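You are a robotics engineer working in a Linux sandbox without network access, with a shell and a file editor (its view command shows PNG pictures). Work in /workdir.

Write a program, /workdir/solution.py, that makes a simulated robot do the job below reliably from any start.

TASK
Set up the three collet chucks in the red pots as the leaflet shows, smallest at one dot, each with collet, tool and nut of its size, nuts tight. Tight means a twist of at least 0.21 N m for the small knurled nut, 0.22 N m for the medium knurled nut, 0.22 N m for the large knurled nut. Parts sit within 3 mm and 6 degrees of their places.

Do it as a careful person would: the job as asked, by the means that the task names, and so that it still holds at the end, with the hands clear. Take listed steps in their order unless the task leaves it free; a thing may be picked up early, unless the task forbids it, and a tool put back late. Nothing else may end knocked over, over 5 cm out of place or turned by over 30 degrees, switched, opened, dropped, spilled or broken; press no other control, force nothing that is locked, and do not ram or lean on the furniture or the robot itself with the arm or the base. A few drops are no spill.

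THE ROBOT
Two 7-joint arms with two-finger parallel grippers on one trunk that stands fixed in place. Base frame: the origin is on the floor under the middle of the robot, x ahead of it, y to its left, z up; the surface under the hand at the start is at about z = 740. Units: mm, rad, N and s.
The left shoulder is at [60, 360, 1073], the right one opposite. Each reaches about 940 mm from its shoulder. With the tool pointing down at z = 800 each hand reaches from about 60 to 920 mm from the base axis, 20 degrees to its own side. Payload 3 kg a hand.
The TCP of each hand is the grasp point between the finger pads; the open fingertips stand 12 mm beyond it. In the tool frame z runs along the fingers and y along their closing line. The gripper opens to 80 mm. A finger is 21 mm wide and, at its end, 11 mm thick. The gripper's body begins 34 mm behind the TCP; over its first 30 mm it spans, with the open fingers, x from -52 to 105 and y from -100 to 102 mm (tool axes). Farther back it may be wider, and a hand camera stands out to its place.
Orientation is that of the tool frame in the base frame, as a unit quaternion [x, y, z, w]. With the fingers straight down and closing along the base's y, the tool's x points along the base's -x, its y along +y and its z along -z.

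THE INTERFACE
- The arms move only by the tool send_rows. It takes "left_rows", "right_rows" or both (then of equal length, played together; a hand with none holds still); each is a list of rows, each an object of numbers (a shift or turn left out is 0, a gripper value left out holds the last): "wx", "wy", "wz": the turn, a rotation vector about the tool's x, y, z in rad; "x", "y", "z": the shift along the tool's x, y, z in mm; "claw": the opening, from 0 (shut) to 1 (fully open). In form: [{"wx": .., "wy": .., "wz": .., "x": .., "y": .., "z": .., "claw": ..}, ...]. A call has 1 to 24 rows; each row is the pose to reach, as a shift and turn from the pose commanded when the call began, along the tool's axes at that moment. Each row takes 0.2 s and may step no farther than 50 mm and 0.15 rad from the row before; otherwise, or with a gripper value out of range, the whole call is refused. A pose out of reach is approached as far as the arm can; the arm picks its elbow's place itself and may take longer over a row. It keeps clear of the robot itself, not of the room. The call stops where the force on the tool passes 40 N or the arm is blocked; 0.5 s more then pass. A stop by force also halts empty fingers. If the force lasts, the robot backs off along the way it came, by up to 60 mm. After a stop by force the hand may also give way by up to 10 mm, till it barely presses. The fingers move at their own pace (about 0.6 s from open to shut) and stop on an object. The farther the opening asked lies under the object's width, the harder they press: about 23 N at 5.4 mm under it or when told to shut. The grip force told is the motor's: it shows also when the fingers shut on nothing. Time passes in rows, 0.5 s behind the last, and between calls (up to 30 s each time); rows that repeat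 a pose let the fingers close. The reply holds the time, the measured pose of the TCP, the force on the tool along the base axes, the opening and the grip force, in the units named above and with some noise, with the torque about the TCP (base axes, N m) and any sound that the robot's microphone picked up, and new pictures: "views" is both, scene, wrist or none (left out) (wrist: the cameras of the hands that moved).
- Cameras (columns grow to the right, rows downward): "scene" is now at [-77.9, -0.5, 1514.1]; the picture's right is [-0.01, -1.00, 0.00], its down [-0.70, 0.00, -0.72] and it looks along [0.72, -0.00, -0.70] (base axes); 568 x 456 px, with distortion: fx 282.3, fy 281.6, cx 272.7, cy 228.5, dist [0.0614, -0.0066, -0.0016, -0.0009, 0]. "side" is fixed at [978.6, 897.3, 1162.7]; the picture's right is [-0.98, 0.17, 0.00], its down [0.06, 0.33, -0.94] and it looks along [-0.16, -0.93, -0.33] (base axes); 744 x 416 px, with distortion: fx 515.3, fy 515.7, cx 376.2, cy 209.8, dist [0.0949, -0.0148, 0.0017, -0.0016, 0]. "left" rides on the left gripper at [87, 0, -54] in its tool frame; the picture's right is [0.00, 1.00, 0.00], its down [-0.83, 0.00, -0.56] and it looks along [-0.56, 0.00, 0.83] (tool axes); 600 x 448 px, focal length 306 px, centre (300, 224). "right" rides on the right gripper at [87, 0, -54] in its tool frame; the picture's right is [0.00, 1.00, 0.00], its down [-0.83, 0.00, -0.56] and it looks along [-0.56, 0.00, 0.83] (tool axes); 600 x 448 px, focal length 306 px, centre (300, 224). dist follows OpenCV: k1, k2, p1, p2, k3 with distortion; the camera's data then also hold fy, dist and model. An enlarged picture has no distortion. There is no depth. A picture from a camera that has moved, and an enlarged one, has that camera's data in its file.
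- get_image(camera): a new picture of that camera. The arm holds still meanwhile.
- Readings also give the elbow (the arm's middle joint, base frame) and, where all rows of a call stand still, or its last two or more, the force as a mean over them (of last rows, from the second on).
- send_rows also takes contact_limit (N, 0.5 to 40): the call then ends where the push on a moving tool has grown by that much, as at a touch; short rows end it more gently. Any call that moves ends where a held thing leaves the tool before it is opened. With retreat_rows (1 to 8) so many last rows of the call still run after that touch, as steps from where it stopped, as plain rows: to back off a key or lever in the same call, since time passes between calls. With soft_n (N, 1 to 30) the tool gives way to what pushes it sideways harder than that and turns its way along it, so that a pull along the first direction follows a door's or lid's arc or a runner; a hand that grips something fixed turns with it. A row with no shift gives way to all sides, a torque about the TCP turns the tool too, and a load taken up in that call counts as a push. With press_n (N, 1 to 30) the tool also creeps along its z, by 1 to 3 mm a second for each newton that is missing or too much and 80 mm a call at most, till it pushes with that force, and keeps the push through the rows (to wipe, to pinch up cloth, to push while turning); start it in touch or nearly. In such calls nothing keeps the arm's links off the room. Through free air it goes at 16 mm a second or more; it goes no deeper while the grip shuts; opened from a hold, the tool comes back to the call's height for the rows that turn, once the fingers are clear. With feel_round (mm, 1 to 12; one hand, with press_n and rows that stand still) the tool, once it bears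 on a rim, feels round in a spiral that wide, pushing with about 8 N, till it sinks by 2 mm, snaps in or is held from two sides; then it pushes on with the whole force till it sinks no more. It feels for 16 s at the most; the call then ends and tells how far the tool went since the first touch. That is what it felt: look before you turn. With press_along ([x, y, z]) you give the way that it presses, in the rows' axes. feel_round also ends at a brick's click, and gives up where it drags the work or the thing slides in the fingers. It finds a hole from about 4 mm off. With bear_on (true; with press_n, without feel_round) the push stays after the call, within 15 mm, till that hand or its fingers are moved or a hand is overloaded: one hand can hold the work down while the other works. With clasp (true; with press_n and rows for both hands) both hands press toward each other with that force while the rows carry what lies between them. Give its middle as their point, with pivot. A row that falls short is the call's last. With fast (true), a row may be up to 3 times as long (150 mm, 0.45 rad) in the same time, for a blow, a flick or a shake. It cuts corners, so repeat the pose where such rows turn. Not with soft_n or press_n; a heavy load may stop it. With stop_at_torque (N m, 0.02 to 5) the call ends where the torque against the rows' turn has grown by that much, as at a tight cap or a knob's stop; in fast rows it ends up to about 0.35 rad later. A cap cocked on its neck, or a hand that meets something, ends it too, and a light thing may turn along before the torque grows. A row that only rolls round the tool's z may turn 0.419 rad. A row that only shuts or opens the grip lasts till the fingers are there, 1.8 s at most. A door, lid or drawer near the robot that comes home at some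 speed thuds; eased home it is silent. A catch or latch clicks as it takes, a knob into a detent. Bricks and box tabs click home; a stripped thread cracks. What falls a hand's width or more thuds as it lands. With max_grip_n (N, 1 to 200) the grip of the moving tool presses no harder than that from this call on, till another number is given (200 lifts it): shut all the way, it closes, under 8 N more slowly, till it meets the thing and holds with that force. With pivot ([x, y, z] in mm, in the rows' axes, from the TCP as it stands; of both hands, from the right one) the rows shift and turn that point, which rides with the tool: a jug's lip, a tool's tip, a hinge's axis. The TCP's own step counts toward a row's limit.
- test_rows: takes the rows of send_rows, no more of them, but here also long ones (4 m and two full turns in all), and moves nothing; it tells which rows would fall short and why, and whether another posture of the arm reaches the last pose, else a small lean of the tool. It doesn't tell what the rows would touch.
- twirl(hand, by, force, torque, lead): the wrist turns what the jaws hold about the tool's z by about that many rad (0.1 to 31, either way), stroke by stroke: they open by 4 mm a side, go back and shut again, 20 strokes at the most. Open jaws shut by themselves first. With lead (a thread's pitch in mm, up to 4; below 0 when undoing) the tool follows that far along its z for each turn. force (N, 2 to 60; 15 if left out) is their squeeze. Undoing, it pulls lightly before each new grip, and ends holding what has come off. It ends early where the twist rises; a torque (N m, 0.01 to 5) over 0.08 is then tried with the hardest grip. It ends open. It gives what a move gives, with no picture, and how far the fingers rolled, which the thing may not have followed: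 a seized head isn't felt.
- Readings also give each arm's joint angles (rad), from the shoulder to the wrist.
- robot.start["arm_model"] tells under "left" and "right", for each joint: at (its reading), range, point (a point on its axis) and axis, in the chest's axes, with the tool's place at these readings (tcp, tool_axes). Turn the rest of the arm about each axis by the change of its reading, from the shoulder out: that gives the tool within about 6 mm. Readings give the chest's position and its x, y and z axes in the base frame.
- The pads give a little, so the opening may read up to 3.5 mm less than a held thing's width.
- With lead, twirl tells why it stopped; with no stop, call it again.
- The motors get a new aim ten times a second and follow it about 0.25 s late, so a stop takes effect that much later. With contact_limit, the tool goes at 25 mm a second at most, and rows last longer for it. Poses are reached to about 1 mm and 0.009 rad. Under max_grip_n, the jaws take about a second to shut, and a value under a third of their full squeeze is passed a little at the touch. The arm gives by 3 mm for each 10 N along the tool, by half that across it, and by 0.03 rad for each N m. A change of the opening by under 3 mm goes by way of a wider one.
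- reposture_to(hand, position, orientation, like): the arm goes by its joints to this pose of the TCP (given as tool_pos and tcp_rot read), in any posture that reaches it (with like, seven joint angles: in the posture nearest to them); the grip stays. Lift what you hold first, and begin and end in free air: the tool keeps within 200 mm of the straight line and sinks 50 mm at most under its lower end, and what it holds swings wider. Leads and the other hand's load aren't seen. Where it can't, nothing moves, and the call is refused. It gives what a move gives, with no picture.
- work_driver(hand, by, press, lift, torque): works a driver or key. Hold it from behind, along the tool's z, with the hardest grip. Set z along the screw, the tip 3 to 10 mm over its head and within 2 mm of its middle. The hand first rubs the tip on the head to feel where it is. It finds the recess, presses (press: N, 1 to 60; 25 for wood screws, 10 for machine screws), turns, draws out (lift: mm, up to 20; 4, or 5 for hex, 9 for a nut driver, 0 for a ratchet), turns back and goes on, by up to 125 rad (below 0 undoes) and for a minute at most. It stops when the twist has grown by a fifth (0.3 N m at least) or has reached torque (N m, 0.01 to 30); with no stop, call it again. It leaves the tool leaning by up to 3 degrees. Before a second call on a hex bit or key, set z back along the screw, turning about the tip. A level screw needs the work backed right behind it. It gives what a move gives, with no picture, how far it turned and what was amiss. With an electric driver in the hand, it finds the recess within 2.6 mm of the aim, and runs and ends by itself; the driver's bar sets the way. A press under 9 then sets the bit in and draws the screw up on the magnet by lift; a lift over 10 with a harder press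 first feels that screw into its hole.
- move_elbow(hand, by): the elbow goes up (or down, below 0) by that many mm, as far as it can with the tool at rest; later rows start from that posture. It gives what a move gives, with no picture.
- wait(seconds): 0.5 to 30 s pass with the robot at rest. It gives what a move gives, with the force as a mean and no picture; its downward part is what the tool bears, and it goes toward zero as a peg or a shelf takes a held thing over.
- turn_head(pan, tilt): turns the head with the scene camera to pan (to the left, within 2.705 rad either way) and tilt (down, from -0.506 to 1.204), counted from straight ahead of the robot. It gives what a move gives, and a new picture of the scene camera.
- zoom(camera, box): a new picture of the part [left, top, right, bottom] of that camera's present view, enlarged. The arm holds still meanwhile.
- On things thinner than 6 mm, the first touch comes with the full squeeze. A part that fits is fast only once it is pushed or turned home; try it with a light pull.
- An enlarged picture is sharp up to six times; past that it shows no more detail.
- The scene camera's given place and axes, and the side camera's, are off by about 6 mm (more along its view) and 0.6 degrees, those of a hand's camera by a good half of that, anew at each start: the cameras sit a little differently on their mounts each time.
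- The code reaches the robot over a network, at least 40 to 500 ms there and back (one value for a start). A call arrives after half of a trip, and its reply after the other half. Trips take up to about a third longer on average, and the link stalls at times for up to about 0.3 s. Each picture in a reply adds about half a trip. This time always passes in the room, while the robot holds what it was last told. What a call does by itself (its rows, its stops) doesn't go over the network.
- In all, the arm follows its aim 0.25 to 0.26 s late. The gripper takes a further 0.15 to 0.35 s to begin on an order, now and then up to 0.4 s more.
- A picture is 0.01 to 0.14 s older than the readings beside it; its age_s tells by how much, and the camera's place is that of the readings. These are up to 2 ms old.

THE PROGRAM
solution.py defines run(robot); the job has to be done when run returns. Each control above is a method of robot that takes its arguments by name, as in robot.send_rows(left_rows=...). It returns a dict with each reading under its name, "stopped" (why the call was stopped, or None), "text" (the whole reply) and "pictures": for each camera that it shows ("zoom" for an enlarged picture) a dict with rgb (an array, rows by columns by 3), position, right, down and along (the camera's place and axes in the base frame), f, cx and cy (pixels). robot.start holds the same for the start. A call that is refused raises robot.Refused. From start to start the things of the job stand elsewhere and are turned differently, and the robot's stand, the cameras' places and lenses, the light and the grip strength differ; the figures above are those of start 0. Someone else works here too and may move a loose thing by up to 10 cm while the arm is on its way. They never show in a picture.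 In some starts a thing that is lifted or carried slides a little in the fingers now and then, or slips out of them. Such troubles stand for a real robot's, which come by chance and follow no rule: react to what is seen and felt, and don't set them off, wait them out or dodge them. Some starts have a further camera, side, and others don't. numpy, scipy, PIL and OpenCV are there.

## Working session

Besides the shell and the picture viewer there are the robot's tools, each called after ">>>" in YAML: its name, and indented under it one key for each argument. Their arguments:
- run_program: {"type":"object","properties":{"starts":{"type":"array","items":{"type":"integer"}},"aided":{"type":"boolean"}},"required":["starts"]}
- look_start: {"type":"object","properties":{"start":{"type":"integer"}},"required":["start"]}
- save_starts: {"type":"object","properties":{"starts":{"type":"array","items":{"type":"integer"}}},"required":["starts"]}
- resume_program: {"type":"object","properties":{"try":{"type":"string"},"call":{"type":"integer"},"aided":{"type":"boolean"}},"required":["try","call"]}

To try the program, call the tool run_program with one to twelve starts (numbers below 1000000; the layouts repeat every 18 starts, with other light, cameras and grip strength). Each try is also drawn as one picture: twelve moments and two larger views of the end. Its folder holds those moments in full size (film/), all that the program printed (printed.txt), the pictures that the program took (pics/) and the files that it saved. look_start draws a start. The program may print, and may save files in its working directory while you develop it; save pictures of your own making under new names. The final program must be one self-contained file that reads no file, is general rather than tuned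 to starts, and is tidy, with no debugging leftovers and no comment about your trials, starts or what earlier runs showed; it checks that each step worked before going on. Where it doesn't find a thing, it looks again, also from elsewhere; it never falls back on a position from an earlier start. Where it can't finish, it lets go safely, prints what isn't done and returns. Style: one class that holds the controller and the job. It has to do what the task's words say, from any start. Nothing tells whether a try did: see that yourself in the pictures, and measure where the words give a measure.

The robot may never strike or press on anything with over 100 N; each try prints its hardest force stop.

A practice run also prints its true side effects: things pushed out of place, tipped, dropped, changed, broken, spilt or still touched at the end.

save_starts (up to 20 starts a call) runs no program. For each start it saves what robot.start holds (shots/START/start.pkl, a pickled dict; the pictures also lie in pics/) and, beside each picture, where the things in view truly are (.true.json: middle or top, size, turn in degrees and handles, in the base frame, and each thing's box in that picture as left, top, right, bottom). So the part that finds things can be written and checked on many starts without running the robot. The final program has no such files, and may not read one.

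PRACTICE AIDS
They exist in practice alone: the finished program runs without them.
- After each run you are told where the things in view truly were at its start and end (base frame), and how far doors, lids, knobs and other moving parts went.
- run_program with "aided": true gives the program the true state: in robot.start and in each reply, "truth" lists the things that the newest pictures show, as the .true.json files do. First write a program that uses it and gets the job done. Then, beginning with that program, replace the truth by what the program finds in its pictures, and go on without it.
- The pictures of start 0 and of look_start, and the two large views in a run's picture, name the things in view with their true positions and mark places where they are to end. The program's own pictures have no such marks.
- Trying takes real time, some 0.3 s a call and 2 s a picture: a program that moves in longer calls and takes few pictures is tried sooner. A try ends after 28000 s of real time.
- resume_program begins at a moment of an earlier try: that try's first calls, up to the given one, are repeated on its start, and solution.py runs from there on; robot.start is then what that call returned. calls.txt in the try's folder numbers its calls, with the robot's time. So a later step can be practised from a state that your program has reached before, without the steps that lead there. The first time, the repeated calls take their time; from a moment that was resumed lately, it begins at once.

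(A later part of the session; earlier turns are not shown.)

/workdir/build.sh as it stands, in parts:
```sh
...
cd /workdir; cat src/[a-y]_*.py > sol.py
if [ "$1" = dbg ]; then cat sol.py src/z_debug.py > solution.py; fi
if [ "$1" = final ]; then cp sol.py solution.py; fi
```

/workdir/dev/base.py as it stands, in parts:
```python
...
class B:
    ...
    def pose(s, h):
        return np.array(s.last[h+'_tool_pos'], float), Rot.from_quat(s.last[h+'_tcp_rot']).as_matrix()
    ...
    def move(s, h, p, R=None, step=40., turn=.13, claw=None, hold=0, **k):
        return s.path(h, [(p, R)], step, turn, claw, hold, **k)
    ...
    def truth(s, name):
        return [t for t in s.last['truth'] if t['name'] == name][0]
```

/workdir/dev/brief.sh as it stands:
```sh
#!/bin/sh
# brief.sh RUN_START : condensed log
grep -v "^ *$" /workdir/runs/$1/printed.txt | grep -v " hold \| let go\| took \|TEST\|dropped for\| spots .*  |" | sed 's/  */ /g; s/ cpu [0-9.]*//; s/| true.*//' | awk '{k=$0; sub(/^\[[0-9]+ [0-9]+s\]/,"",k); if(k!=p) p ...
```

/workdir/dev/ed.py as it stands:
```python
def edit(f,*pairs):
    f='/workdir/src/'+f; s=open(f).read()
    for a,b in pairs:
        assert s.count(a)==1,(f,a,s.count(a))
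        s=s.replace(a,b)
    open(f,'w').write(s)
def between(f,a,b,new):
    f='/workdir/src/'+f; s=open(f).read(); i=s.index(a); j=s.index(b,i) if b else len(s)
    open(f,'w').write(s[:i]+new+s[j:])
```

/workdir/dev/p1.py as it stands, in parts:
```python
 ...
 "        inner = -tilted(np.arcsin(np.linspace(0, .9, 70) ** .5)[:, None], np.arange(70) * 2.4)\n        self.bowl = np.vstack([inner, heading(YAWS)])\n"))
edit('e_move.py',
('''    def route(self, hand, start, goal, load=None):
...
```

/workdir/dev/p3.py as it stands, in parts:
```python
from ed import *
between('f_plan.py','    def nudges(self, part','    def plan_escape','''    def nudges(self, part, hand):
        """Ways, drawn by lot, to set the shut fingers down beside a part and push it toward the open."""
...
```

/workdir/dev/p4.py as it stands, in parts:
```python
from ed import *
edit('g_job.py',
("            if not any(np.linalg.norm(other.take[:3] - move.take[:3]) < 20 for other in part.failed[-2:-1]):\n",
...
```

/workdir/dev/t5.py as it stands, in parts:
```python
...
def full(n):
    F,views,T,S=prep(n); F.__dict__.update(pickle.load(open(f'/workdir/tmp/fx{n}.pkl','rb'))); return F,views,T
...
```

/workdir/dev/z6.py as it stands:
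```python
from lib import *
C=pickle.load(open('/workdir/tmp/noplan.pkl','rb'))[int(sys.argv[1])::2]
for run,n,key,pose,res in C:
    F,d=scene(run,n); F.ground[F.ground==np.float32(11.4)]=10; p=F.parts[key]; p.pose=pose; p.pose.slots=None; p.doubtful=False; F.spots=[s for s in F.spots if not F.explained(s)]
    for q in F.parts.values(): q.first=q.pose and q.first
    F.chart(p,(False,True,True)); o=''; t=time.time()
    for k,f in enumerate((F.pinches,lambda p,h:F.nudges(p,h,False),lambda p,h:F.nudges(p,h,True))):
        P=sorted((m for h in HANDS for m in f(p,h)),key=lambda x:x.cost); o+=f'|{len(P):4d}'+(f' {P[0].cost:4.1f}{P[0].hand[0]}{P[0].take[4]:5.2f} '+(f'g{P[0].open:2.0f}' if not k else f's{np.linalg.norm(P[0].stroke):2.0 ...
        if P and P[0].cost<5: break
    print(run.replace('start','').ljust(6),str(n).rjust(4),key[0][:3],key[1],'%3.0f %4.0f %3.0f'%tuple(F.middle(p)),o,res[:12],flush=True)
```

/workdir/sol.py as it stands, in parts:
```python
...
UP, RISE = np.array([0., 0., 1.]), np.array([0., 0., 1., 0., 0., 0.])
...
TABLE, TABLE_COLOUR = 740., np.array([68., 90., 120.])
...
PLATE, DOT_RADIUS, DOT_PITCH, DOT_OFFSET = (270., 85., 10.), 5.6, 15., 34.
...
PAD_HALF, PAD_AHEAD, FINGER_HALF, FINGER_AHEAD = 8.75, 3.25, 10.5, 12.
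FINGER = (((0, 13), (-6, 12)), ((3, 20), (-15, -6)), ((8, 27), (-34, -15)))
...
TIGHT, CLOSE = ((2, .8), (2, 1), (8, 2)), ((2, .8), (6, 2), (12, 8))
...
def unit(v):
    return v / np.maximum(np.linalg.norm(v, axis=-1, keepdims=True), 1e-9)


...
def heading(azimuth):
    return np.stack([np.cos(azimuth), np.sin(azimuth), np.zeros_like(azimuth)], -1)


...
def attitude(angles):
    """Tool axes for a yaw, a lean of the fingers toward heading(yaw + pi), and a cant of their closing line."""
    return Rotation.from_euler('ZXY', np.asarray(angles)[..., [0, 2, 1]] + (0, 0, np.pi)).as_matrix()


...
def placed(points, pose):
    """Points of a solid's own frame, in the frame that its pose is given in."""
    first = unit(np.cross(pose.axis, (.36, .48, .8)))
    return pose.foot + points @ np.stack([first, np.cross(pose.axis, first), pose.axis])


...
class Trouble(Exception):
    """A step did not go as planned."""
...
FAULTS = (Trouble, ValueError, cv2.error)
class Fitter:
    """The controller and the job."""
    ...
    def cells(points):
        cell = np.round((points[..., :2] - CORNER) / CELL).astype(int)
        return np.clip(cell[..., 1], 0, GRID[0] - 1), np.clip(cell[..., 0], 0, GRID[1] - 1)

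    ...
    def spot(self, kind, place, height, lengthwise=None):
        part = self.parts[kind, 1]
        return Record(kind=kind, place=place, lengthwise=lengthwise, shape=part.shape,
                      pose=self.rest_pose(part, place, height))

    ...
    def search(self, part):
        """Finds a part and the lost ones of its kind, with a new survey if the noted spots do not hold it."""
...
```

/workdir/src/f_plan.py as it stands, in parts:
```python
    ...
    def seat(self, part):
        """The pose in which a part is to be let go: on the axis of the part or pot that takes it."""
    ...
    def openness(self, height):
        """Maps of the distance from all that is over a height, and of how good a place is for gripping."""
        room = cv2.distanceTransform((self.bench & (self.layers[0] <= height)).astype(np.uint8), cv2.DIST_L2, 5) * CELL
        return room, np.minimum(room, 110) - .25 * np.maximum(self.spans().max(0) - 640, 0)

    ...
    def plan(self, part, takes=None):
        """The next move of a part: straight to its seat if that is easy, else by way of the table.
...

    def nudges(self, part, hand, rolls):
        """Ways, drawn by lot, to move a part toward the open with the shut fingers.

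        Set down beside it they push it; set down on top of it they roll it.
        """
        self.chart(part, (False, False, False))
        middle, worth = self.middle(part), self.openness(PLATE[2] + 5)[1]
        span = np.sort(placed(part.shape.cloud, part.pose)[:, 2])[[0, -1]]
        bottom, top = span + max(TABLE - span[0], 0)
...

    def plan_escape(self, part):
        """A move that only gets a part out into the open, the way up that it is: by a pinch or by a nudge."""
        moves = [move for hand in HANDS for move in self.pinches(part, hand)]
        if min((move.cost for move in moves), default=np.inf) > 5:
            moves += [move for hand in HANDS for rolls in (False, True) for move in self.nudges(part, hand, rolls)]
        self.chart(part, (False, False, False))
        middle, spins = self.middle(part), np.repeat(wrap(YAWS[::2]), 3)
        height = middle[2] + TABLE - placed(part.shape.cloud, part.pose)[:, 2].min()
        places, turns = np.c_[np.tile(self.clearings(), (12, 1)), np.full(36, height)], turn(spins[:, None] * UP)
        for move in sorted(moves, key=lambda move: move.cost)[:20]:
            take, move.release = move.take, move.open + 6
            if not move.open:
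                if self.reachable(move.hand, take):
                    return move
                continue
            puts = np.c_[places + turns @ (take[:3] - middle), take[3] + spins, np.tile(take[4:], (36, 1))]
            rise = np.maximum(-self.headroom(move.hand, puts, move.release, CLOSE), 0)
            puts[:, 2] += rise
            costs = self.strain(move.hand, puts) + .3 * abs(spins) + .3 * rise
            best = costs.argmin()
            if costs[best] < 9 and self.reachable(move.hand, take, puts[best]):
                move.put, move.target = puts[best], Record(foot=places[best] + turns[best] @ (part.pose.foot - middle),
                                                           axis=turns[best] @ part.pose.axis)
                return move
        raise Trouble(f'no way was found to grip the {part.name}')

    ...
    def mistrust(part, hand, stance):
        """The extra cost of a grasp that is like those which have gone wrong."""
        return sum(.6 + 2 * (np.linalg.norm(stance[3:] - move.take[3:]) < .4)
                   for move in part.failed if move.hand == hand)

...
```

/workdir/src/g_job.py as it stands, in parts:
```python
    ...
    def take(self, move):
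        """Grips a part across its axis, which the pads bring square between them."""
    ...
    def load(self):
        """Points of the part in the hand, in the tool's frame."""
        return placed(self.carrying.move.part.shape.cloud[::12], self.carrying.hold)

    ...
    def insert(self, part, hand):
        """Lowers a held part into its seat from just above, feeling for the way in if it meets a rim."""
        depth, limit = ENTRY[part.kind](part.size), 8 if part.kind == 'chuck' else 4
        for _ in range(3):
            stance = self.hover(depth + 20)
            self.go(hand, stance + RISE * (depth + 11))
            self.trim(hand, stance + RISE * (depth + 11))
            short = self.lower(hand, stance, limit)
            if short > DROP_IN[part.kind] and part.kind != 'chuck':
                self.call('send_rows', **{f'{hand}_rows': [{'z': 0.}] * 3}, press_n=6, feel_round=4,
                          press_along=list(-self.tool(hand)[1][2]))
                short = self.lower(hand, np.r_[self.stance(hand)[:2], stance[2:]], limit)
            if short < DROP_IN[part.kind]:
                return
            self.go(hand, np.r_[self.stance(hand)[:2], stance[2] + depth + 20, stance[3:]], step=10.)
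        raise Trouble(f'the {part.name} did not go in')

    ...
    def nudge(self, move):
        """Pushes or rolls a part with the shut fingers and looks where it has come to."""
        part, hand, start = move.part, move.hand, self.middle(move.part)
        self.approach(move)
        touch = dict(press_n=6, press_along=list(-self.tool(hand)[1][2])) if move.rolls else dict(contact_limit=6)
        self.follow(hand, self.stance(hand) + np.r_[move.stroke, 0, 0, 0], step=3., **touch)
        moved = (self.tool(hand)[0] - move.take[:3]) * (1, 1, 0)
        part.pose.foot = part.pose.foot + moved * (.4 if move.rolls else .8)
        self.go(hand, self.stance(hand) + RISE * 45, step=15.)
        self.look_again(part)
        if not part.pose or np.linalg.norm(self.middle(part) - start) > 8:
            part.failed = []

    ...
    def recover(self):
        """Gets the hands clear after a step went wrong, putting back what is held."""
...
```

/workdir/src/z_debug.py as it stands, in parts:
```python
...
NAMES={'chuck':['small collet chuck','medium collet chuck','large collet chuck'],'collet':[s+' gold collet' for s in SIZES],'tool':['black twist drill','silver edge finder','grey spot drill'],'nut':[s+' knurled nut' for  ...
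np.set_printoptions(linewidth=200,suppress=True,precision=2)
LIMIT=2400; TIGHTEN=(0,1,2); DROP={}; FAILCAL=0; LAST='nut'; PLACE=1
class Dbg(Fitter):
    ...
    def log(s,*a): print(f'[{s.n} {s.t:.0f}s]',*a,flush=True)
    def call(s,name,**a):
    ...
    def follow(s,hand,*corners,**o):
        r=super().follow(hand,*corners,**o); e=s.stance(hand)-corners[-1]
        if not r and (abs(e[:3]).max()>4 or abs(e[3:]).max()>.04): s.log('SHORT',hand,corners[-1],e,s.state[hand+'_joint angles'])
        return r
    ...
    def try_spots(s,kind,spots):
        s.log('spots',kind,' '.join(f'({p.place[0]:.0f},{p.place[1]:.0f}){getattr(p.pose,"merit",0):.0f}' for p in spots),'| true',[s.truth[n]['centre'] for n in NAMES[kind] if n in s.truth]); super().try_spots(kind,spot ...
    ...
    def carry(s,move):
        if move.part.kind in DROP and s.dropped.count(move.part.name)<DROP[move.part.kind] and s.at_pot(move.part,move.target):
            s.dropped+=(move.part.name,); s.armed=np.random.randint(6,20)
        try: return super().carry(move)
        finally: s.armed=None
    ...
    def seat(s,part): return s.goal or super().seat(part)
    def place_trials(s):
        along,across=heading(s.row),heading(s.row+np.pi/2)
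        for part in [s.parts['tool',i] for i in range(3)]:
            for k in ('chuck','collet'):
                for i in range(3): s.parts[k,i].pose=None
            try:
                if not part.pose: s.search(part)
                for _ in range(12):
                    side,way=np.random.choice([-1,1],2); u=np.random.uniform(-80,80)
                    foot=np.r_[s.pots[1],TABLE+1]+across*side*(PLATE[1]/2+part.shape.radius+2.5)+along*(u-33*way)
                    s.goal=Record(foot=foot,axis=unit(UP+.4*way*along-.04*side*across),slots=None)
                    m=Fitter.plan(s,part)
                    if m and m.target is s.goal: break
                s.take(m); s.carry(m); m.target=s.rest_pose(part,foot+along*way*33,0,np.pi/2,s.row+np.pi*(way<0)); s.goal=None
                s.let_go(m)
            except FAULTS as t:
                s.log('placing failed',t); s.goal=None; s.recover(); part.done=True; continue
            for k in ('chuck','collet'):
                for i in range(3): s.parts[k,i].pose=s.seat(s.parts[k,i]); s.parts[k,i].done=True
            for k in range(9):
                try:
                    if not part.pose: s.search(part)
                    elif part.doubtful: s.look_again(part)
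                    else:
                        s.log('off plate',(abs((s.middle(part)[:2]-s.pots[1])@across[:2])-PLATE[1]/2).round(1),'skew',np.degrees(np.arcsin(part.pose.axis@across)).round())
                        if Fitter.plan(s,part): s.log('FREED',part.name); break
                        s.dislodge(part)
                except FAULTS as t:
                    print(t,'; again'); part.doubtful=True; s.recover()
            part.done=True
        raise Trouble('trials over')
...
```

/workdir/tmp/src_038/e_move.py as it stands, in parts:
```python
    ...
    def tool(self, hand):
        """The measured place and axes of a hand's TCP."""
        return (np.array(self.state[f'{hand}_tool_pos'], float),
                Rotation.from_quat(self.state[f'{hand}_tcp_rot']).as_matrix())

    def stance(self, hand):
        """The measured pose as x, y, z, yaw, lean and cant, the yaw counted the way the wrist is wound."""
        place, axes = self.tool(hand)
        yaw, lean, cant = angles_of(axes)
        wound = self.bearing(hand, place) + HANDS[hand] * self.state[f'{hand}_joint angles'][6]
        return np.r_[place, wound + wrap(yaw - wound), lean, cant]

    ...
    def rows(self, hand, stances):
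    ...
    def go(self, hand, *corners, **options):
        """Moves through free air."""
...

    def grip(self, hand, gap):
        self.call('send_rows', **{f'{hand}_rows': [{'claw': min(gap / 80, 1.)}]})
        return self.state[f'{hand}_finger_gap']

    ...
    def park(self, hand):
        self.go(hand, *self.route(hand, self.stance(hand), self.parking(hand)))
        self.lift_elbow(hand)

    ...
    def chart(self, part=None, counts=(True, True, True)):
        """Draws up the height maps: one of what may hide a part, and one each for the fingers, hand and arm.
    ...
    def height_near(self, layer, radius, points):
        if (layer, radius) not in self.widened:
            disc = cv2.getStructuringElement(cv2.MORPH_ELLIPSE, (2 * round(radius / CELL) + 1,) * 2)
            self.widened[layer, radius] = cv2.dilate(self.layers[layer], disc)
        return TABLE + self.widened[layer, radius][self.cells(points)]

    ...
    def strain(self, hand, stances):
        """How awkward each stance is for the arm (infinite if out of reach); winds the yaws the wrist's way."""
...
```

```bash
cd /workdir/dev && python - <<'E'
from ed import *
between('f_plan.py',"    def nudges(self","    def plan_escape",'''    def strokes(self, part, rolls):
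        """Strokes, drawn by lot, that take a part toward the open: their starts, their ways and their costs."""
        middle, worth = self.middle(part), self.openness(PLATE[2] + 5)[1]
        limits = ((0, -.2, 0, -8, 14), (7, .2, 0, 7, 36)) if rolls else ((0, -.5, -1, 14, 0), (7, .5, 1, 50, 60))
        azimuth, along, aside, behind, beyond = self.lots.uniform(*limits, (30000, 5)).T
        pushes = heading(azimuth)
        starts = (middle + np.outer(along, part.pose.axis) * part.shape.length - behind[:, None] * pushes +
                  aside[:, None] * part.shape.radius * np.cross(UP, pushes))
        gains = worth[self.cells(middle + (beyond[:, None] + FINGER_HALF) * pushes)] - worth[self.cells(middle)]
        lengthwise = abs(pushes @ part.pose.axis)
        costs = 10 - np.minimum(gains, 60) / 15 + (4 * lengthwise - .2 * behind if rolls else abs(aside))
        useful = (gains > 3) & (lengthwise < (.6 if rolls else 1))
        return starts[useful], ((behind + beyond)[:, None] * pushes)[useful], costs[useful]

    def nudges(self, part, hand, rolls):
        """Ways to move a part with the shut fingers: set down beside it they push it, on top of it they roll it."""
        self.chart(part, (False, False, False))
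        span = np.sort(placed(part.shape.cloud, part.pose)[:, 2])[[0, -1]]
        top, height = span[1] + max(TABLE - span[0], 0), span[1] - span[0]
        level, sink = (top + 4, height) if rolls else (top - .35 * height, 0)
        starts, ways, costs = self.strokes(part, rolls)
        path = starts[:, None] + np.linspace(0, 1, 7)[:, None] * ways[:, None]
        free = np.flatnonzero(self.height_near(0, 8, path).max(1) < level + 4)
        if top > TABLE + 60 or not len(free) or rolls and abs(part.pose.axis[2]) > .5:
            return []
        free, angles = np.resize(free, 30000), self.lots.uniform((0, -1, -.5), (2 * np.pi, 1.2, .5), (30000, 3))
        axes, ways = attitude(angles), ways[free]
        tips = np.c_[starts[free, :2], level + abs(axes[:, 2, :2]) @ (FINGER_HALF, FINGER[0][0][1])]
        stances = np.c_[tips - FINGER_AHEAD * axes[..., 2], angles]
        costs = costs[free] + self.strain(hand, stances)
        costs += rolls * 6 * np.linalg.norm((axes[..., 2] + .25 * unit(ways))[:, :2], axis=1)
        usable, room = np.flatnonzero(np.isfinite(costs)), np.full(len(costs), .1 if rolls else 12.)

        def headroom(share, margins):
            shifts = share * (ways[usable] - UP * sink * share)
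            return self.headroom(hand, stances[usable] + shifts @ np.eye(3, 6), 0., margins)

        for share in (.25, 1, .5, .75, 0):
            if not share:
                self.chart(part)
            room[usable] = np.minimum(room[usable], headroom(share, TIGHT))
            usable = usable[room[usable] > 0]
        if not rolls:
            overlap = room[usable] - np.min([headroom(share, ((0, 0),) * 3) for share in np.linspace(.2, 1, 9)], 0)
            costs[usable] -= 2 * overlap / height
            usable = usable[overlap > .55 * height]
        return [Record(part=part, hand=hand, take=stances[i] - RISE * room[i], open=0., stroke=ways[i], rolls=rolls,
                       cost=costs[i] + self.mistrust(part, hand, stances[i])) for i in usable]

''')
edit('g_job.py',
("""        touch = dict(press_n=6, press_along=list(-self.tool(hand)[1][2])) if move.rolls else dict(contact_limit=6)
        self.follow(hand, self.stance(hand) + np.r_[move.stroke, 0, 0, 0], step=3., **touch)
""","""        if move.rolls:
            ends = self.stance(hand) + np.outer([0] * 7 + [.1, .3, .6, 1], np.r_[move.stroke, 0, 0, 0])
            self.press(hand, self.rows(hand, ends))
        else:
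            self.follow(hand, self.stance(hand) + np.r_[move.stroke, 0, 0, 0], step=4., contact_limit=6)
"""),
("np.linalg.norm(self.middle(part) - start) > 8:","np.linalg.norm(self.middle(part) - start) > 4:"),
("""                self.call('send_rows', **{f'{hand}_rows': [{'z': 0.}] * 3}, press_n=6, feel_round=4,
                          press_along=list(-self.tool(hand)[1][2]))
""","""                self.press(hand, [{'z': 0.}] * 3, feel_round=4)
"""))
edit('e_move.py',("""    def grip(self, hand, gap):""","""    def press(self, hand, rows, **options):
        \"\"\"Plays rows while bearing down lightly.\"\"\"
        self.call('send_rows', **{f'{hand}_rows': rows}, press_n=6, press_along=list(-self.tool(hand)[1][2]), **options)

    def grip(self, hand, gap):"""))
between('z_debug.py',"    def place_trials(s):","            for k in range(9):","""    def place_trials(s):
        along,across=heading(s.row),heading(s.row+np.pi/2)
        for sp in s.spots:
            if sp.kind in ('chuck','collet') and sp.pose.merit>0:
                P=placed(sp.shape.cloud,sp.pose); np.maximum.at(s.ground,s.cells(P),(P[:,2]-TABLE).astype(np.float32))
        s.search(s.parts['tool',0])
        for part in [s.parts['tool',i] for i in np.random.permutation(3)]:
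            for k in ('chuck','collet'):
                for i in range(3): s.parts[k,i].pose=None
            try:
                for _ in range(12):
                    side=np.sign(across[0]); way=np.random.choice([-1,1]); u=np.random.uniform(-80,80)
                    foot=np.r_[s.pots[1],TABLE+1]+across*side*(PLATE[1]/2+part.shape.radius+2.5)+along*(u-33*way)
                    s.goal=Record(foot=foot,axis=unit(UP+.4*way*along-.04*side*across),slots=None)
                    m=Fitter.plan(s,part)
                    if m and m.target is s.goal: break
                else: raise Trouble('no plan')
                s.take(m); s.carry(m); s.goal=None; s.grip(m.hand,m.release); s.carrying=None; part.pose=None; part.failed=[]
                s.go(m.hand,s.stance(m.hand)+RISE*90); s.park(m.hand); s.call('get_image',camera='scene')
                for k in ('chuck','collet'):
                    for i in range(3): s.parts[k,i].pose=s.seat(s.parts[k,i]); s.parts[k,i].done=True
                s.try_spots('tool',[s.spot('tool',np.array(s.truth[NAMES['tool'][part.size]]['centre'][:2]),0)])
            except FAULTS as t:
                s.log('placing failed',t); s.goal=None; s.recover(); part.done=True; continue
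""")
edit('z_debug.py',("                    if not part.pose: s.search(part)\n","""                    if not part.pose:
                        if s.truth[NAMES['tool'][part.size]]['centre'][2]<700: break
                        s.try_spots('tool',[s.spot('tool',np.array(s.truth[NAMES['tool'][part.size]]['centre'][:2]),0)])
"""),("LIMIT=2400","LIMIT=1900"))
E
cd /workdir; ./build.sh dbg; cd dev; export OMP_NUM_THREADS=1 OPENBLAS_NUM_THREADS=1; sed -i 's/^C=pickle.load(open(.\/workdir\/tmp\/noplan.pkl.,.rb.))/C=[c for c in pickle.load(open("\/workdir\/tmp\/noplan.pkl","rb")) if c[3].foot[0]>745 or "038_start43" in c[0] or c[0] in ("027_start6","036_start9","029_start43")]/' z6.py; (timeout 560 python z6.py 0 > ../tmp/z60.txt 2>&1 & timeout 560 python z6.py 1 > ../tmp/z61.txt 2>&1; wait); sort ../tmp/z6[01].txt; python - <<'E'
import json,glob
for s in range(18):
    T={}
    for f in glob.glob(f'/workdir/shots/{s}/pics/*.true.json'):
        j=json.load(open(f)); j=j if isinstance(j,list) else j.get('things',j.get('truth',[]))
        for t in j: T[t['name']]=t['centre']
    print(s,T.get('leaflet'),[(round(v[0]),round(v[1])) for k,v in T.items() if 'chuck' in k],T.get('black twist drill'))
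E
```

```text
027_1   925 col 1 846 -108 750 |   0               |   2 11.3r-0.25 s72|  34  9.8r 0.41 s26 the hand did
027_14 1291 too 1 769 -143 745 |   0               |   7  6.6r 0.71 s80|  90 11.5r 0.64 s30 no way was f
027_6  1482 too 0 675 -121 744 |   0               |   0               |   5 13.0r-0.06 s17 no way was f
027_6  1493 too 1 709  -83 745 |   0               |   0               |   0                no way was f
029_38 1372 too 2 845 -178 749 |   0               |   1 14.3r 0.78 s79| 198  9.1r-0.27 s28 no way was f
029_41 1331 too 1 789   49 745 |   0               |   2 10.0l-0.19 s94|  25 10.6l-0.18 s14 no way was f
029_43 1375 too 0 840   14 742 |   0               |   0               |  17 13.3l-0.39 s23 no way was f
029_43 1491 too 1 614  -37 756 |   0               |   0               |   4 18.4l 0.88 s17 no way was f
029_43 1604 too 2 640 -228 746 |  17  0.7r 0.10 g79 took 70.9 38
029_46 1023 too 0 748 -241 744 |  76  1.3r-0.05 g14 took 7.0 23.
036_9   834 too 0 606   46 758 |   0               |   0               | 795  9.4l-0.58 s39 the small to
037_10  750 too 2 881  -95 746 |   0               |  41 10.7r-0.27 s62| 455 14.0r-0.35 s36 no way was f
037_59  541 too 0 753  204 744 |   7  0.8l-0.05 g72 took 64.6 27
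037_61  535 too 0 824  -71 745 |   0               |  13  9.6r-0.02 s85| 209  9.7r-0.36 s33 took 0.0 24.
037_75  576 too 1 863   32 746 |   0               |   1 16.0l 0.95 s74|   2 15.2l-0.34 s20 no way was f
037_84  513 too 0 800   44 745 |   6  3.0l-0.35 g72 took 0.5 23.
037_84  615 too 0 830   63 742 |   0               |   0               | 157 10.8l-0.35 s29 the left han
037_84  887 too 0 827   56 753 |   0               |   9 10.1l-0.23 s76| 173  9.0l-0.27 s36 took 0.0 23.
038_43  537 too 0 676  -51 745 |   0               |   0               | 460  8.6r-0.31 s40 took 0.2 30.
038_43  560 too 0 668  -41 743 |   0               |   0               | 229  9.0r-0.39 s37 took 0.0 29.
038_43  691 too 0 666  -25 745 |   0               |   0               | 180  9.4r 0.22 s25 the small to
038_43  902 too 0 667    2 743 |   0               |   0               | 199 10.0r 0.19 s27 took 0.0 28.
038_43  925 too 0 667   20 742 |   0               |   0               | 231  8.8l 0.30 s26 took 0.1 28.
038_6   546 too 0 750  153 745 |   0               |   0               | 129  7.9l-0.25 s34 took 6.8 20.
0 [368.0, -147.0, 873.0] [(740, -300), (552, -154), (825, -300)] [640.0, 286.0, 778.0]
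1 None [(598, 212), (790, 105), (518, 15)] [760.0, -286.0, 778.0]
2 None [(678, 59), (797, -6), (480, 98)] [710.0, -386.0, 778.0]
3 [984.0, 31.0, 873.0] [(749, 29), (801, 163), (576, 151)] [710.0, -336.0, 778.0]
4 [815.0, -53.0, 873.0] [(629, 294), (656, 139), (402, 81)] [660.0, -386.0, 778.0]
5 [895.0, -2.0, 873.0] [(644, 408), (767, 297), (525, 300)] [710.0, -286.0, 778.0]
6 [842.0, 44.0, 873.0] [(418, 124), (633, 150), (459, 51)] [660.0, -336.0, 778.0]
7 None [(727, 75), (748, 148), (488, 109)] [710.0, -336.0, 778.0]
8 [874.0, 67.0, 873.0] [(519, 305), (667, 194), (418, 233)] [660.0, -186.0, 778.0]
9 [911.0, 46.0, 873.0] [(580, 476), (706, 444), (469, 449)] [660.0, -236.0, 778.0]
10 None [(665, 245), (722, 106), (519, 242)] [710.0, -236.0, 778.0]
11 [795.0, -12.0, 873.0] [(562, 227), (598, 81), (455, 65)] [610.0, -286.0, 778.0]
12 None [(655, 103), (720, 228), (440, 89)] [660.0, -236.0, 778.0]
13 None [(601, 251), (839, 274), (522, 218)] [760.0, -236.0, 778.0]
14 [883.0, 37.0, 873.0] [(627, 83), (691, 9), (450, 20)] [660.0, -386.0, 778.0]
15 None [(674, 480), (749, 209), (488, 209)] [710.0, -186.0, 778.0]
16 None [(577, 442), (723, 388), (445, 239)] [710.0, -286.0, 778.0]
17 [773.0, -42.0, 873.0] [(359, 119), (634, 183), (363, 416)] [610.0, -286.0, 778.0]
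```

>>> run_program:
  starts: [9,5,8,16,15]
  aided: true

```text
start 9: the program ran to its end; ended at 678 s after 400 calls; force stops 0; side effects: none; picture: runs/040_start9/film.png
truly, at the start (base frame, mm): small collet chuck middle [580.0, 476.0, 791.0], turned 127.0 degrees; small gold collet middle [514.0, -182.0, 754.0], turned -147.0 degrees; black twist drill middle [660.0, -236.0, 778.0], turned -90.0 degrees; medium collet chuck middle [706.0, 444.0, 791.0], turned 26.0 degrees; medium gold collet middle [601.0, -265.0, 756.0], turned -164.0 degrees; silver edge finder middle [660.0, -124.0, 780.0], turned -50.0 degrees; large collet chuck middle [469.0, 449.0, 791.0], turned -92.0 degrees; large gold collet middle [495.0, -114.0, 757.0], turned 148.0 degrees; grey spot drill middle [660.0, -180.0, 781.0], turned -10.0 degrees; small knurled nut middle [404.0, -310.0, 751.0], turned -168.0 degrees; medium knurled nut middle [393.0, 58.0, 751.0], turned 92.0 degrees; large knurled nut middle [408.0, -207.0, 751.0], turned 34.0 degrees; leaflet middle [911.0, 46.0, 873.0], turned -79.0 degrees
truly, at the end (base frame, mm): small collet chuck middle [580.0, 476.0, 791.0], turned 127.0 degrees; small gold collet middle [514.0, -182.0, 754.0], turned -147.0 degrees; black twist drill middle [493.0, -2.0, 744.0], turned -171.0 degrees; medium collet chuck middle [706.0, 444.0, 791.0], turned 26.0 degrees; medium gold collet middle [601.0, -265.0, 756.0], turned -164.0 degrees; silver edge finder middle [786.0, 47.0, 745.0], turned 152.0 degrees; large collet chuck middle [469.0, 449.0, 791.0], turned -92.0 degrees; large gold collet middle [495.0, -114.0, 757.0], turned 148.0 degrees; grey spot drill middle [712.0, 10.0, 746.0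], turned 161.0 degrees; small knurled nut middle [404.0, -310.0, 751.0], turned -168.0 degrees; medium knurled nut middle [393.0, 58.0, 751.0], turned 92.0 degrees; large knurled nut middle [408.0, -207.0, 751.0], turned 34.0 degrees
 skew 9.0
[384 644s] FREED small tool
[393 664s]  took 9.5 21.3 N
[396 669s] placing failed the medium tool has left the fingers
[397 670s]    send_rows stopped in row 2 (left hand): the held thing left the tool; the commanded pose is now the measured o [617.8, 153.1, 840.6] [-0.2, -1.6, 0.4] 0.0 
Giving up: trials over
Not done: small nut, medium nut, large nut
                                                                                                                                                                                                                                                                                                                                                                                                                                                                                                                                                                                                                                                                                                                                                                                                                                                                                                                                                                                                                                                                                                                                                                                                                                                                                                                                                                                                                                                                                                                                                                                                                                                                                                                                                                                                                                                                        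                                                                                                                                                                                                                                                                                                            
END 408 MB 400 677.5 +++++++++---

start 5: the program ran to its end; ended at 926 s after 514 calls; force stops 0; side effects: none; picture: runs/040_start5/film.png
truly, at the start (base frame, mm): small collet chuck middle [644.0, 408.0, 762.0], turned -60.0 degrees; small gold collet middle [654.0, -144.0, 754.0], turned -162.0 degrees; black twist drill middle [710.0, -286.0, 778.0], turned -90.0 degrees; medium collet chuck middle [767.0, 297.0, 791.0], turned -70.0 degrees; medium gold collet middle [638.0, -275.0, 756.0], turned -34.0 degrees; silver edge finder middle [710.0, -174.0, 780.0], turned -50.0 degrees; large collet chuck middle [525.0, 300.0, 800.0], turned -50.0 degrees; large gold collet middle [484.0, -133.0, 757.0], turned 73.0 degrees; grey spot drill middle [710.0, -230.0, 781.0], turned -10.0 degrees; small knurled nut middle [508.0, -353.0, 751.0], turned -6.0 degrees; medium knurled nut middle [450.0, -47.0, 751.0], turned 28.0 degrees; large knurled nut middle [511.0, -270.0, 751.0], turned -101.0 degrees; leaflet middle [895.0, -2.0, 873.0], turned -91.0 degrees
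truly, at the end (base frame, mm): small collet chuck middle [644.0, 408.0, 762.0], turned -60.0 degrees; small gold collet middle [643.0, -172.0, 754.0], turned -163.0 degrees; black twist drill middle [461.0, -203.0, 744.0], turned 29.0 degrees; medium collet chuck middle [767.0, 297.0, 791.0], turned -70.0 degrees; medium gold collet middle [638.0, -275.0, 756.0], turned -34.0 degrees; silver edge finder middle [491.0, 162.0, 745.0], turned -136.0 degrees; large collet chuck middle [525.0, 300.0, 800.0], turned -50.0 degrees; large gold collet middle [484.0, -133.0, 757.0], turned 73.0 degrees; grey spot drill middle [521.0, -70.0, 746.0], turned 21.0 degrees; small knurled nut middle [508.0, -353.0, 751.0], turned -6.0 degrees; medium knurled nut middle [450.0, -47.0, 751.0], turned 28.0 degrees; large knurled nut middle [511.0, -270.0, 751.0], turned -101.0 degrees
43 -202.31  754.65    0.5    -0.2     0.  ] 72 cost 1.5 cpu 2.2
[491 888s]  took 64.4 30.1 N
[496 897s]  let go [ 461.2 -203.2  754.7    0.5   -0.2    0. ]
[509 911s]  = small tool [ 462. -203.  744.] t90 m0.70 E[ 0.5 -0.2  0.3] tt90
[509 911s] off plate 116.3 skew 29.0
[512 924s] FREED small tool
Giving up: trials over
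Not done: small nut, medium nut, large nut
                                                                                                                                                                                                                                                                                                                                                                                                                                                                                                                                                                                                                                                                                                                                                                                                                                                                                                                                                                                                                                                                                                                                                                                                                                                                                                                                                                                                                                                                                                                                                                                                                                                                                                                                                                                                                                                                                                                                                                                                                                                                                                                                                                                    
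END 408 MB 514 926.2 +++++++++---

start 8: the program ran to its end; ended at 354 s after 178 calls; force stops 0; side effects: none; picture: runs/040_start8/film.png
truly, at the start (base frame, mm): small collet chuck middle [519.0, 305.0, 791.0], turned -154.0 degrees; small gold collet middle [486.0, -34.0, 754.0], turned -167.0 degrees; black twist drill middle [660.0, -186.0, 778.0], turned -90.0 degrees; medium collet chuck middle [667.0, 194.0, 791.0], turned -56.0 degrees; medium gold collet middle [545.0, -282.0, 756.0], turned 139.0 degrees; silver edge finder middle [660.0, -74.0, 780.0], turned -50.0 degrees; large collet chuck middle [418.0, 233.0, 791.0], turned 94.0 degrees; large gold collet middle [570.0, -17.0, 752.0], turned -15.0 degrees; grey spot drill middle [660.0, -130.0, 781.0], turned -10.0 degrees; small knurled nut middle [428.0, -227.0, 751.0], turned 161.0 degrees; medium knurled nut middle [430.0, -22.0, 751.0], turned -114.0 degrees; large knurled nut middle [448.0, -92.0, 751.0], turned -153.0 degrees; leaflet middle [874.0, 67.0, 873.0], turned -101.0 degrees
truly, at the end (base frame, mm): small collet chuck middle [519.0, 305.0, 791.0], turned -154.0 degrees; small gold collet middle [486.0, -34.0, 754.0], turned -167.0 degrees; black twist drill middle [660.0, -186.0, 778.0], turned -90.0 degrees; medium collet chuck middle [667.0, 194.0, 791.0], turned -56.0 degrees; medium gold collet middle [545.0, -282.0, 756.0], turned 139.0 degrees; silver edge finder middle [773.0, 77.0, 745.0], turned -11.0 degrees; large collet chuck middle [418.0, 233.0, 791.0], turned 94.0 degrees; large gold collet middle [570.0, -17.0, 752.0], turned -15.0 degrees; grey spot drill middle [660.0, -130.0, 781.0], turned -10.0 degrees; small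 knurled nut middle [428.0, -227.0, 751.0], turned 161.0 degrees; medium knurled nut middle [430.0, -22.0, 751.0], turned -114.0 degrees; large knurled nut middle [448.0, -92.0, 751.0], turned -153.0 degrees
0, 781.0]]
[174 283s] spots tool (773,77)0 | true [[660.0, -186.0, 778.0], [773.0, 77.0, 745.0], [660.0, -130.0, 781.0]]
[174 283s] spots tool (773,77)0 | true [[660.0, -186.0, 778.0], [773.0, 77.0, 745.0], [660.0, -130.0, 781.0]]
[174 283s] placing failed no plan
[175 316s] placing failed no plan
Giving up: trials over
Not done: small nut, medium nut, large nut
                                                                                                                                                                                                                                                                                                                                                                                                                                                                                                                                                                                                                                                                                                                                                                                                                                                                                                                                                                                                                                                                                                                                                                                                                                                                                                                                                                                                                                                                                                                                                                                                                                                                                                                                                                                                                                                                                                   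                                                                                                                                                                                                                                                                                 
END 409 MB 178 354.0 +++++++++---

start 16: the program ran to its end; ended at 400 s after 247 calls; force stops 0; side effects: none; picture: runs/040_start16/film.png
truly, at the start (base frame, mm): small collet chuck middle [577.0, 442.0, 791.0], turned -27.0 degrees; small gold collet middle [565.0, -241.0, 754.0], turned 29.0 degrees; black twist drill middle [710.0, -286.0, 778.0], turned -90.0 degrees; medium collet chuck middle [723.0, 388.0, 791.0], turned -89.0 degrees; medium gold collet middle [665.0, -297.0, 756.0], turned 123.0 degrees; silver edge finder middle [710.0, -174.0, 780.0], turned -50.0 degrees; large collet chuck middle [445.0, 239.0, 791.0], turned 3.0 degrees; large gold collet middle [542.0, -89.0, 757.0], turned 69.0 degrees; grey spot drill middle [710.0, -230.0, 781.0], turned -10.0 degrees; small knurled nut middle [512.0, -301.0, 751.0], turned -98.0 degrees; medium knurled nut middle [457.0, -130.0, 751.0], turned -17.0 degrees; large knurled nut middle [474.0, -218.0, 751.0], turned -134.0 degrees
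truly, at the end (base frame, mm): small collet chuck middle [577.0, 442.0, 791.0], turned -27.0 degrees; small gold collet middle [565.0, -241.0, 754.0], turned 29.0 degrees; black twist drill middle [773.0, 32.0, 744.0], turned 0.0 degrees; medium collet chuck middle [723.0, 388.0, 791.0], turned -89.0 degrees; medium gold collet middle [665.0, -297.0, 756.0], turned 123.0 degrees; silver edge finder middle [785.0, -29.0, 745.0], turned 0.0 degrees; large collet chuck middle [445.0, 239.0, 791.0], turned 3.0 degrees; large gold collet middle [542.0, -89.0, 757.0], turned 69.0 degrees; grey spot drill middle [710.0, -230.0, 781.0], turned -10.0 degrees; small knurled nut middle [512.0, -301.0, 751.0], turned -98.0 degrees; medium knurled nut middle [457.0, -130.0, 751.0], turned -17.0 degrees; large knurled nut middle [474.0, -218.0, 751.0], turned -134.0 degrees
een [667.   7. 813.] t22 m0.65 E[ 0.5 -0.8  2.5] tt22
[229 365s] spots tool (773,32)0 | true [[773.0, 32.0, 744.0], [785.0, -29.0, 745.0], [710.0, -230.0, 781.0]]
[242 385s]  = small tool [773.  32. 745.] t90 m0.65 E[0.2 0.3 0.6] tt90
[242 385s] off plate 110.5 skew 0.0
[243 385s] FREED small tool
Giving up: trials over
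Not done: small nut, medium nut, large nut
                                                                                                                                                                                                                                                                                                                                                                                                                                                                                                                                                                                                                                                                                                                                                                                                                                                                                                                                                                                                                                                                                                                                                                                                                                                                                                                                                                                                                                                                                                                                                                                                                                                                                                                                                                                                                                                                                                                                                                                                                                                                                                                                                                                    
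END 408 MB 247 400.4 +++++++++---

start 15: the program ran to its end; ended at 355 s after 179 calls; force stops 0; side effects: none; picture: runs/040_start15/film.png
truly, at the start (base frame, mm): small collet chuck middle [674.0, 480.0, 791.0], turned 76.0 degrees; small gold collet middle [649.0, -96.0, 754.0], turned 31.0 degrees; black twist drill middle [710.0, -186.0, 778.0], turned -90.0 degrees; medium collet chuck middle [749.0, 209.0, 791.0], turned 1.0 degrees; medium gold collet middle [636.0, -190.0, 756.0], turned -53.0 degrees; silver edge finder middle [710.0, -74.0, 780.0], turned -50.0 degrees; large collet chuck middle [488.0, 209.0, 791.0], turned 63.0 degrees; large gold collet middle [544.0, -20.0, 757.0], turned -180.0 degrees; grey spot drill middle [710.0, -130.0, 781.0], turned -10.0 degrees; small knurled nut middle [533.0, -266.0, 751.0], turned 174.0 degrees; medium knurled nut middle [448.0, -100.0, 751.0], turned 105.0 degrees; large knurled nut middle [497.0, -172.0, 751.0], turned -50.0 degrees
truly, at the end (base frame, mm): small collet chuck middle [674.0, 480.0, 791.0], turned 76.0 degrees; small gold collet middle [664.0, -22.0, 754.0], turned 34.0 degrees; black twist drill middle [710.0, -186.0, 778.0], turned -90.0 degrees; medium collet chuck middle [749.0, 209.0, 791.0], turned 1.0 degrees; medium gold collet middle [636.0, -190.0, 756.0], turned -53.0 degrees; silver edge finder middle [844.0, 93.0, 745.0], turned 176.0 degrees; large collet chuck middle [488.0, 209.0, 791.0], turned 63.0 degrees; large gold collet middle [544.0, -20.0, 757.0], turned -180.0 degrees; grey spot drill middle [710.0, -130.0, 781.0], turned -10.0 degrees; small knurled nut middle [533.0, -266.0, 751.0], turned 174.0 degrees; medium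 knurled nut middle [448.0, -100.0, 751.0], turned 105.0 degrees; large knurled nut middle [497.0, -172.0, 751.0], turned -50.0 degrees
0, 781.0]]
[174 283s] spots tool (844,93)0 | true [[710.0, -186.0, 778.0], [844.0, 93.0, 745.0], [710.0, -130.0, 781.0]]
[174 283s] spots tool (844,93)0 | true [[710.0, -186.0, 778.0], [844.0, 93.0, 745.0], [710.0, -130.0, 781.0]]
[174 283s] placing failed no plan
[175 315s] placing failed no plan
Giving up: trials over
Not done: small nut, medium nut, large nut
                                                                                                                                                                                                                                                                                                                                                                                                                                                                                                                                                                                                                                                                                                                                                                                                                                                                                                                                                                                                                                                                                                                                                                                                                                                                                                                                                                                                                                                                                                                                                                                                                                                                                                                                                                                                                                                                                                                                                                           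                                                                                                                                                                                                         
END 407 MB 179 355.3 +++++++++---
```

```bash
cd /workdir; for s in 9 5 8 16 15; do echo == $s; sh dev/brief.sh 040_start$s 140 | grep -v "spots\|dots\|SHORT\|File\|\^\^\|s.take\|^ \|tt0\|Not done\|Giving\|END\|insp tool .*778" | sed 's/ m0\.[0-9]* E/ E/' | head -32; done; grep -c "spots tool" runs/040_start8/printed.txt; grep "spots tool" runs/040_start8/printed.txt | cut -c1-60 | head -5
```

```text
== 9
[173 252s] insp tool [776. 203. 773.] 2:0.33/30
[173 252s] = large tool [776. 205. 750.] t90 E[0.4 1.6 4.4] tt90
[173 252s] off plate 163.6 skew -11.0
[174 252s] NUDGE large tool left [767.1 207.75 774.66 0.09 -0.17 0.06] [-27.01 -5.58 0. ] True 0 cost 8.6
[195 298s] = large tool [770. 202. 746.] t90 E[ 0.5 0.1 -0.1] tt90
[195 298s] off plate 156.8 skew -11.0
[196 298s] ESCAPE large tool left [763.14 200.85 754.66 0.2 -0.2 0. ] [709.1 5.69 754.65 0.72 -0.2 0. ] 79 cost 1.9
the large tool may have been moved ; again
[213 330s] = large tool [770. 202. 746.] t90 E[ 0.7 0.1 -0.1] tt90
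[213 330s] off plate 157.0 skew -11.0
[214 330s] NUDGE large tool left [767.57 205.78 773.34 -0.02 -0.2 0.38] [-34.91 -13.7 0. ] True 0 cost 8.7
[236 377s] = large tool [757. 197. 746.] t90 E[ 0.5 -0.2 0.3] tt90
[236 377s] off plate 143.8 skew -11.0
[237 377s] ESCAPE large tool left [750.51 195.65 754.49 0.19 -0.05 0. ] [708.18 12. 754.12 -0.33 -0.05 0. ] 79 cost 1.2
[264 424s] = large tool [712. 11. 746.] t90 E[0.2 0.6 0.3] tt90
[264 424s] off plate 99.5 skew 19.0
[265 424s] FREED large tool
[303 496s] insp tool [792. 121. 773.] 0:0.53/44
[303 496s] = small tool [792. 121. 744.] t91 E[ 0.2 -0.2 0.1] tt90
[303 496s] off plate 179.4 skew 11.0
[304 496s] NUDGE small tool left [783.75 113.75 766.96 0.14 -0.22 0.05] [-24.87 -13.99 0. ] True 0 cost 9.8
[325 540s] = small tool [782. 115. 744.] t90 E[-0.4 0.3 0.2] tt90
[325 540s] off plate 168.8 skew 12.0
[326 540s] NUDGE small tool left [784.02 118.56 766.42 0.09 -0.23 0.02] [-33.96 -5.56 0. ] True 0 cost 6.2
[347 583s] = small tool [765. 112. 744.] t90 E[-0.3 0.4 -0.1] tt90
[347 583s] off plate 151.9 skew 11.0
[348 583s] ESCAPE small tool left [764.5 112.37 753.31 0.2 -0.05 0. ] [435.84 -36.03 753.37 0.2 -0.05 0. ] 72 cost 1.0
[359 612s] send_rows stopped in row 14 (left hand): the held thing left the tool; the commanded pose is now the measured [435.9, -35.5, 793.
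the left hand did not get through: stopped in row 14 (left hand): the held thing left the tool; the commanded pose is now the measured one ;
[372 630s] insp tool [765. 112. 744.]
[383 644s] insp tool [493. -2. 773.] 0:0.67/66
[383 644s] = small tool [493. -2. 744.] t90 E[-0.1 -0.4 -0.1] tt90
== 5
[174 235s] insp tool [782. 26. 773.] 1:0.37/29 2:0.59/60
[174 235s] = large tool [783. 26. 746.] t91 E[ 1. -0.2 0.2] tt90
[174 235s] off plate 120.1 skew 22.0
[175 235s] NUDGE large tool left [782.3 31.93 770.66 0.09 -0.17 0.06] [-36.11 -14.48 0. ] True 0 cost 8.5
[196 284s] = large tool [766. 19. 746.] t90 E[ 0.1 -0. 0. ] tt90
[196 284s] off plate 103.3 skew 21.0
[197 284s] ESCAPE large tool left [762.8 17.65 754.65 0.37 -0.2 0. ] [518.66 -71.31 754.65 0.37 -0.2 0. ] 79 cost 2.5
[224 332s] = large tool [522. -70. 746.] t90 E[ 0.8 -0.5 0.2] tt90
[224 332s] off plate 56.1 skew 21.0
[227 345s] FREED large tool
[261 396s] insp tool [791. 94. 773.] 1:0.62/73
[261 396s] = medium tool [791. 94. 745.] t90 E[-0.1 -0.2 -0.1] tt90
[261 396s] off plate 128.0 skew 10.0
[262 396s] NUDGE medium tool left [785.83 154.79 755.85 0.01 -0.21 -0.08] [ -8.66 -87.12 0. ] False 0 cost 8.5
[284 446s] = medium tool [789. 21. 745.] t90 E[ 0.4 -0. -0.1] tt90
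[284 446s] off plate 126.6 skew 12.0
[285 446s] NUDGE medium tool left [781.13 84.43 757.18 0.14 -0.15 -0.27] [ -6.48 -72.03 0. ] False 0 cost 9.5
[306 497s] = medium tool [788. -35. 745.] t90 E[ 0.6 -0.6 0.4] tt90
[306 497s] off plate 124.8 skew 13.0
[309 522s] NUDGE medium tool right [777.04 -27.58 771.11 -0.52 -0.08 0.39] [-23.23 -0.44 0. ] True 0 cost 11.4
[330 555s] = medium tool [783. -34. 746.] t90 E[ 0.7 -0.4 0.6] tt90
[330 555s] off plate 119.8 skew 13.0
[331 555s] NUDGE medium tool right [777.63 -28.15 770.35 -0.41 -0.07 0.27] [-19.11 -7.26 0. ] True 0 cost 10.3
[353 604s] = medium tool [773. -38. 745.] t90 E[ 0.9 -1. 0.5] tt90
[353 604s] off plate 110.0 skew 13.0
[354 604s] NUDGE medium tool right [776.46 -50.31 771.18 0.25 -0.34 0.18] [-26.75 -6.58 0. ] True 0 cost 8.7
[375 650s] = medium tool [764. -40. 745.] t90 E[ 0.5 -0.1 0.5] tt90
[375 650s] off plate 100.7 skew 13.0
[376 650s] ESCAPE medium tool right [768.63 -38.93 754.65 0.23 -0.2 0. ] [486.19 158.41 754.65 3.9 -0.2 0. ] 76 cost 2.2
[404 710s] = medium tool [491. 162. 746.] t90 E[ 0.5 -0.3 0.6] tt90
[404 710s] off plate 86.5 skew -44.0
[405 710s] FREED medium tool
== 8
[174 283s] insp tool [773. 77. 773.] 1:0.46/40 2:0.55/45
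[174 283s] placing failed no plan
== 16
[173 234s] insp tool [684. 9. 773.] 1:0.62/74 2:0.43/38
[173 234s] = medium tool [684. 9. 746.] t90 E[-0.2 -0.3 0.8] tt90
[173 234s] off plate 21.1 skew 4.0
[174 234s] ESCAPE medium tool left [687.08 8.94 753.79 0.06 0.1 0. ] [491.3 0.21 753.79 0.06 0.1 0. ] 76 cost 1.2
the medium tool may have been moved ; again
[191 272s] insp tool [684. 9. 746.]
[202 287s] insp tool [771. -29. 773.] 1:0.67/83 2:0.50/51
[202 287s] = medium tool [771. -29. 746.] t90 E[-0.4 -0.2 0.9] tt90
[202 287s] off plate 107.9 skew 2.0
[206 303s] FREED medium tool
[206 303s] placing failed no plan
[242 385s] = small tool [773. 32. 745.] t90 E[0.2 0.3 0.6] tt90
[242 385s] off plate 110.5 skew 0.0
[243 385s] FREED small tool
== 15
[174 283s] insp tool [844. 93. 773.] 1:0.40/29 2:0.51/41
[174 283s] placing failed no plan
11
[104 162s] spots tool (660,-130)155 (660,-186)144 (660,-74)7
[162 264s] spots tool (773,77)0 | true [[660.0, -186.0, 778.
[174 283s] spots tool (773,77)0 | true [[660.0, -186.0, 778.
[174 283s] spots tool (773,77)0 | true [[660.0, -186.0, 778.
[174 283s] spots tool (773,77)0 | true [[660.0, -186.0, 778.
```

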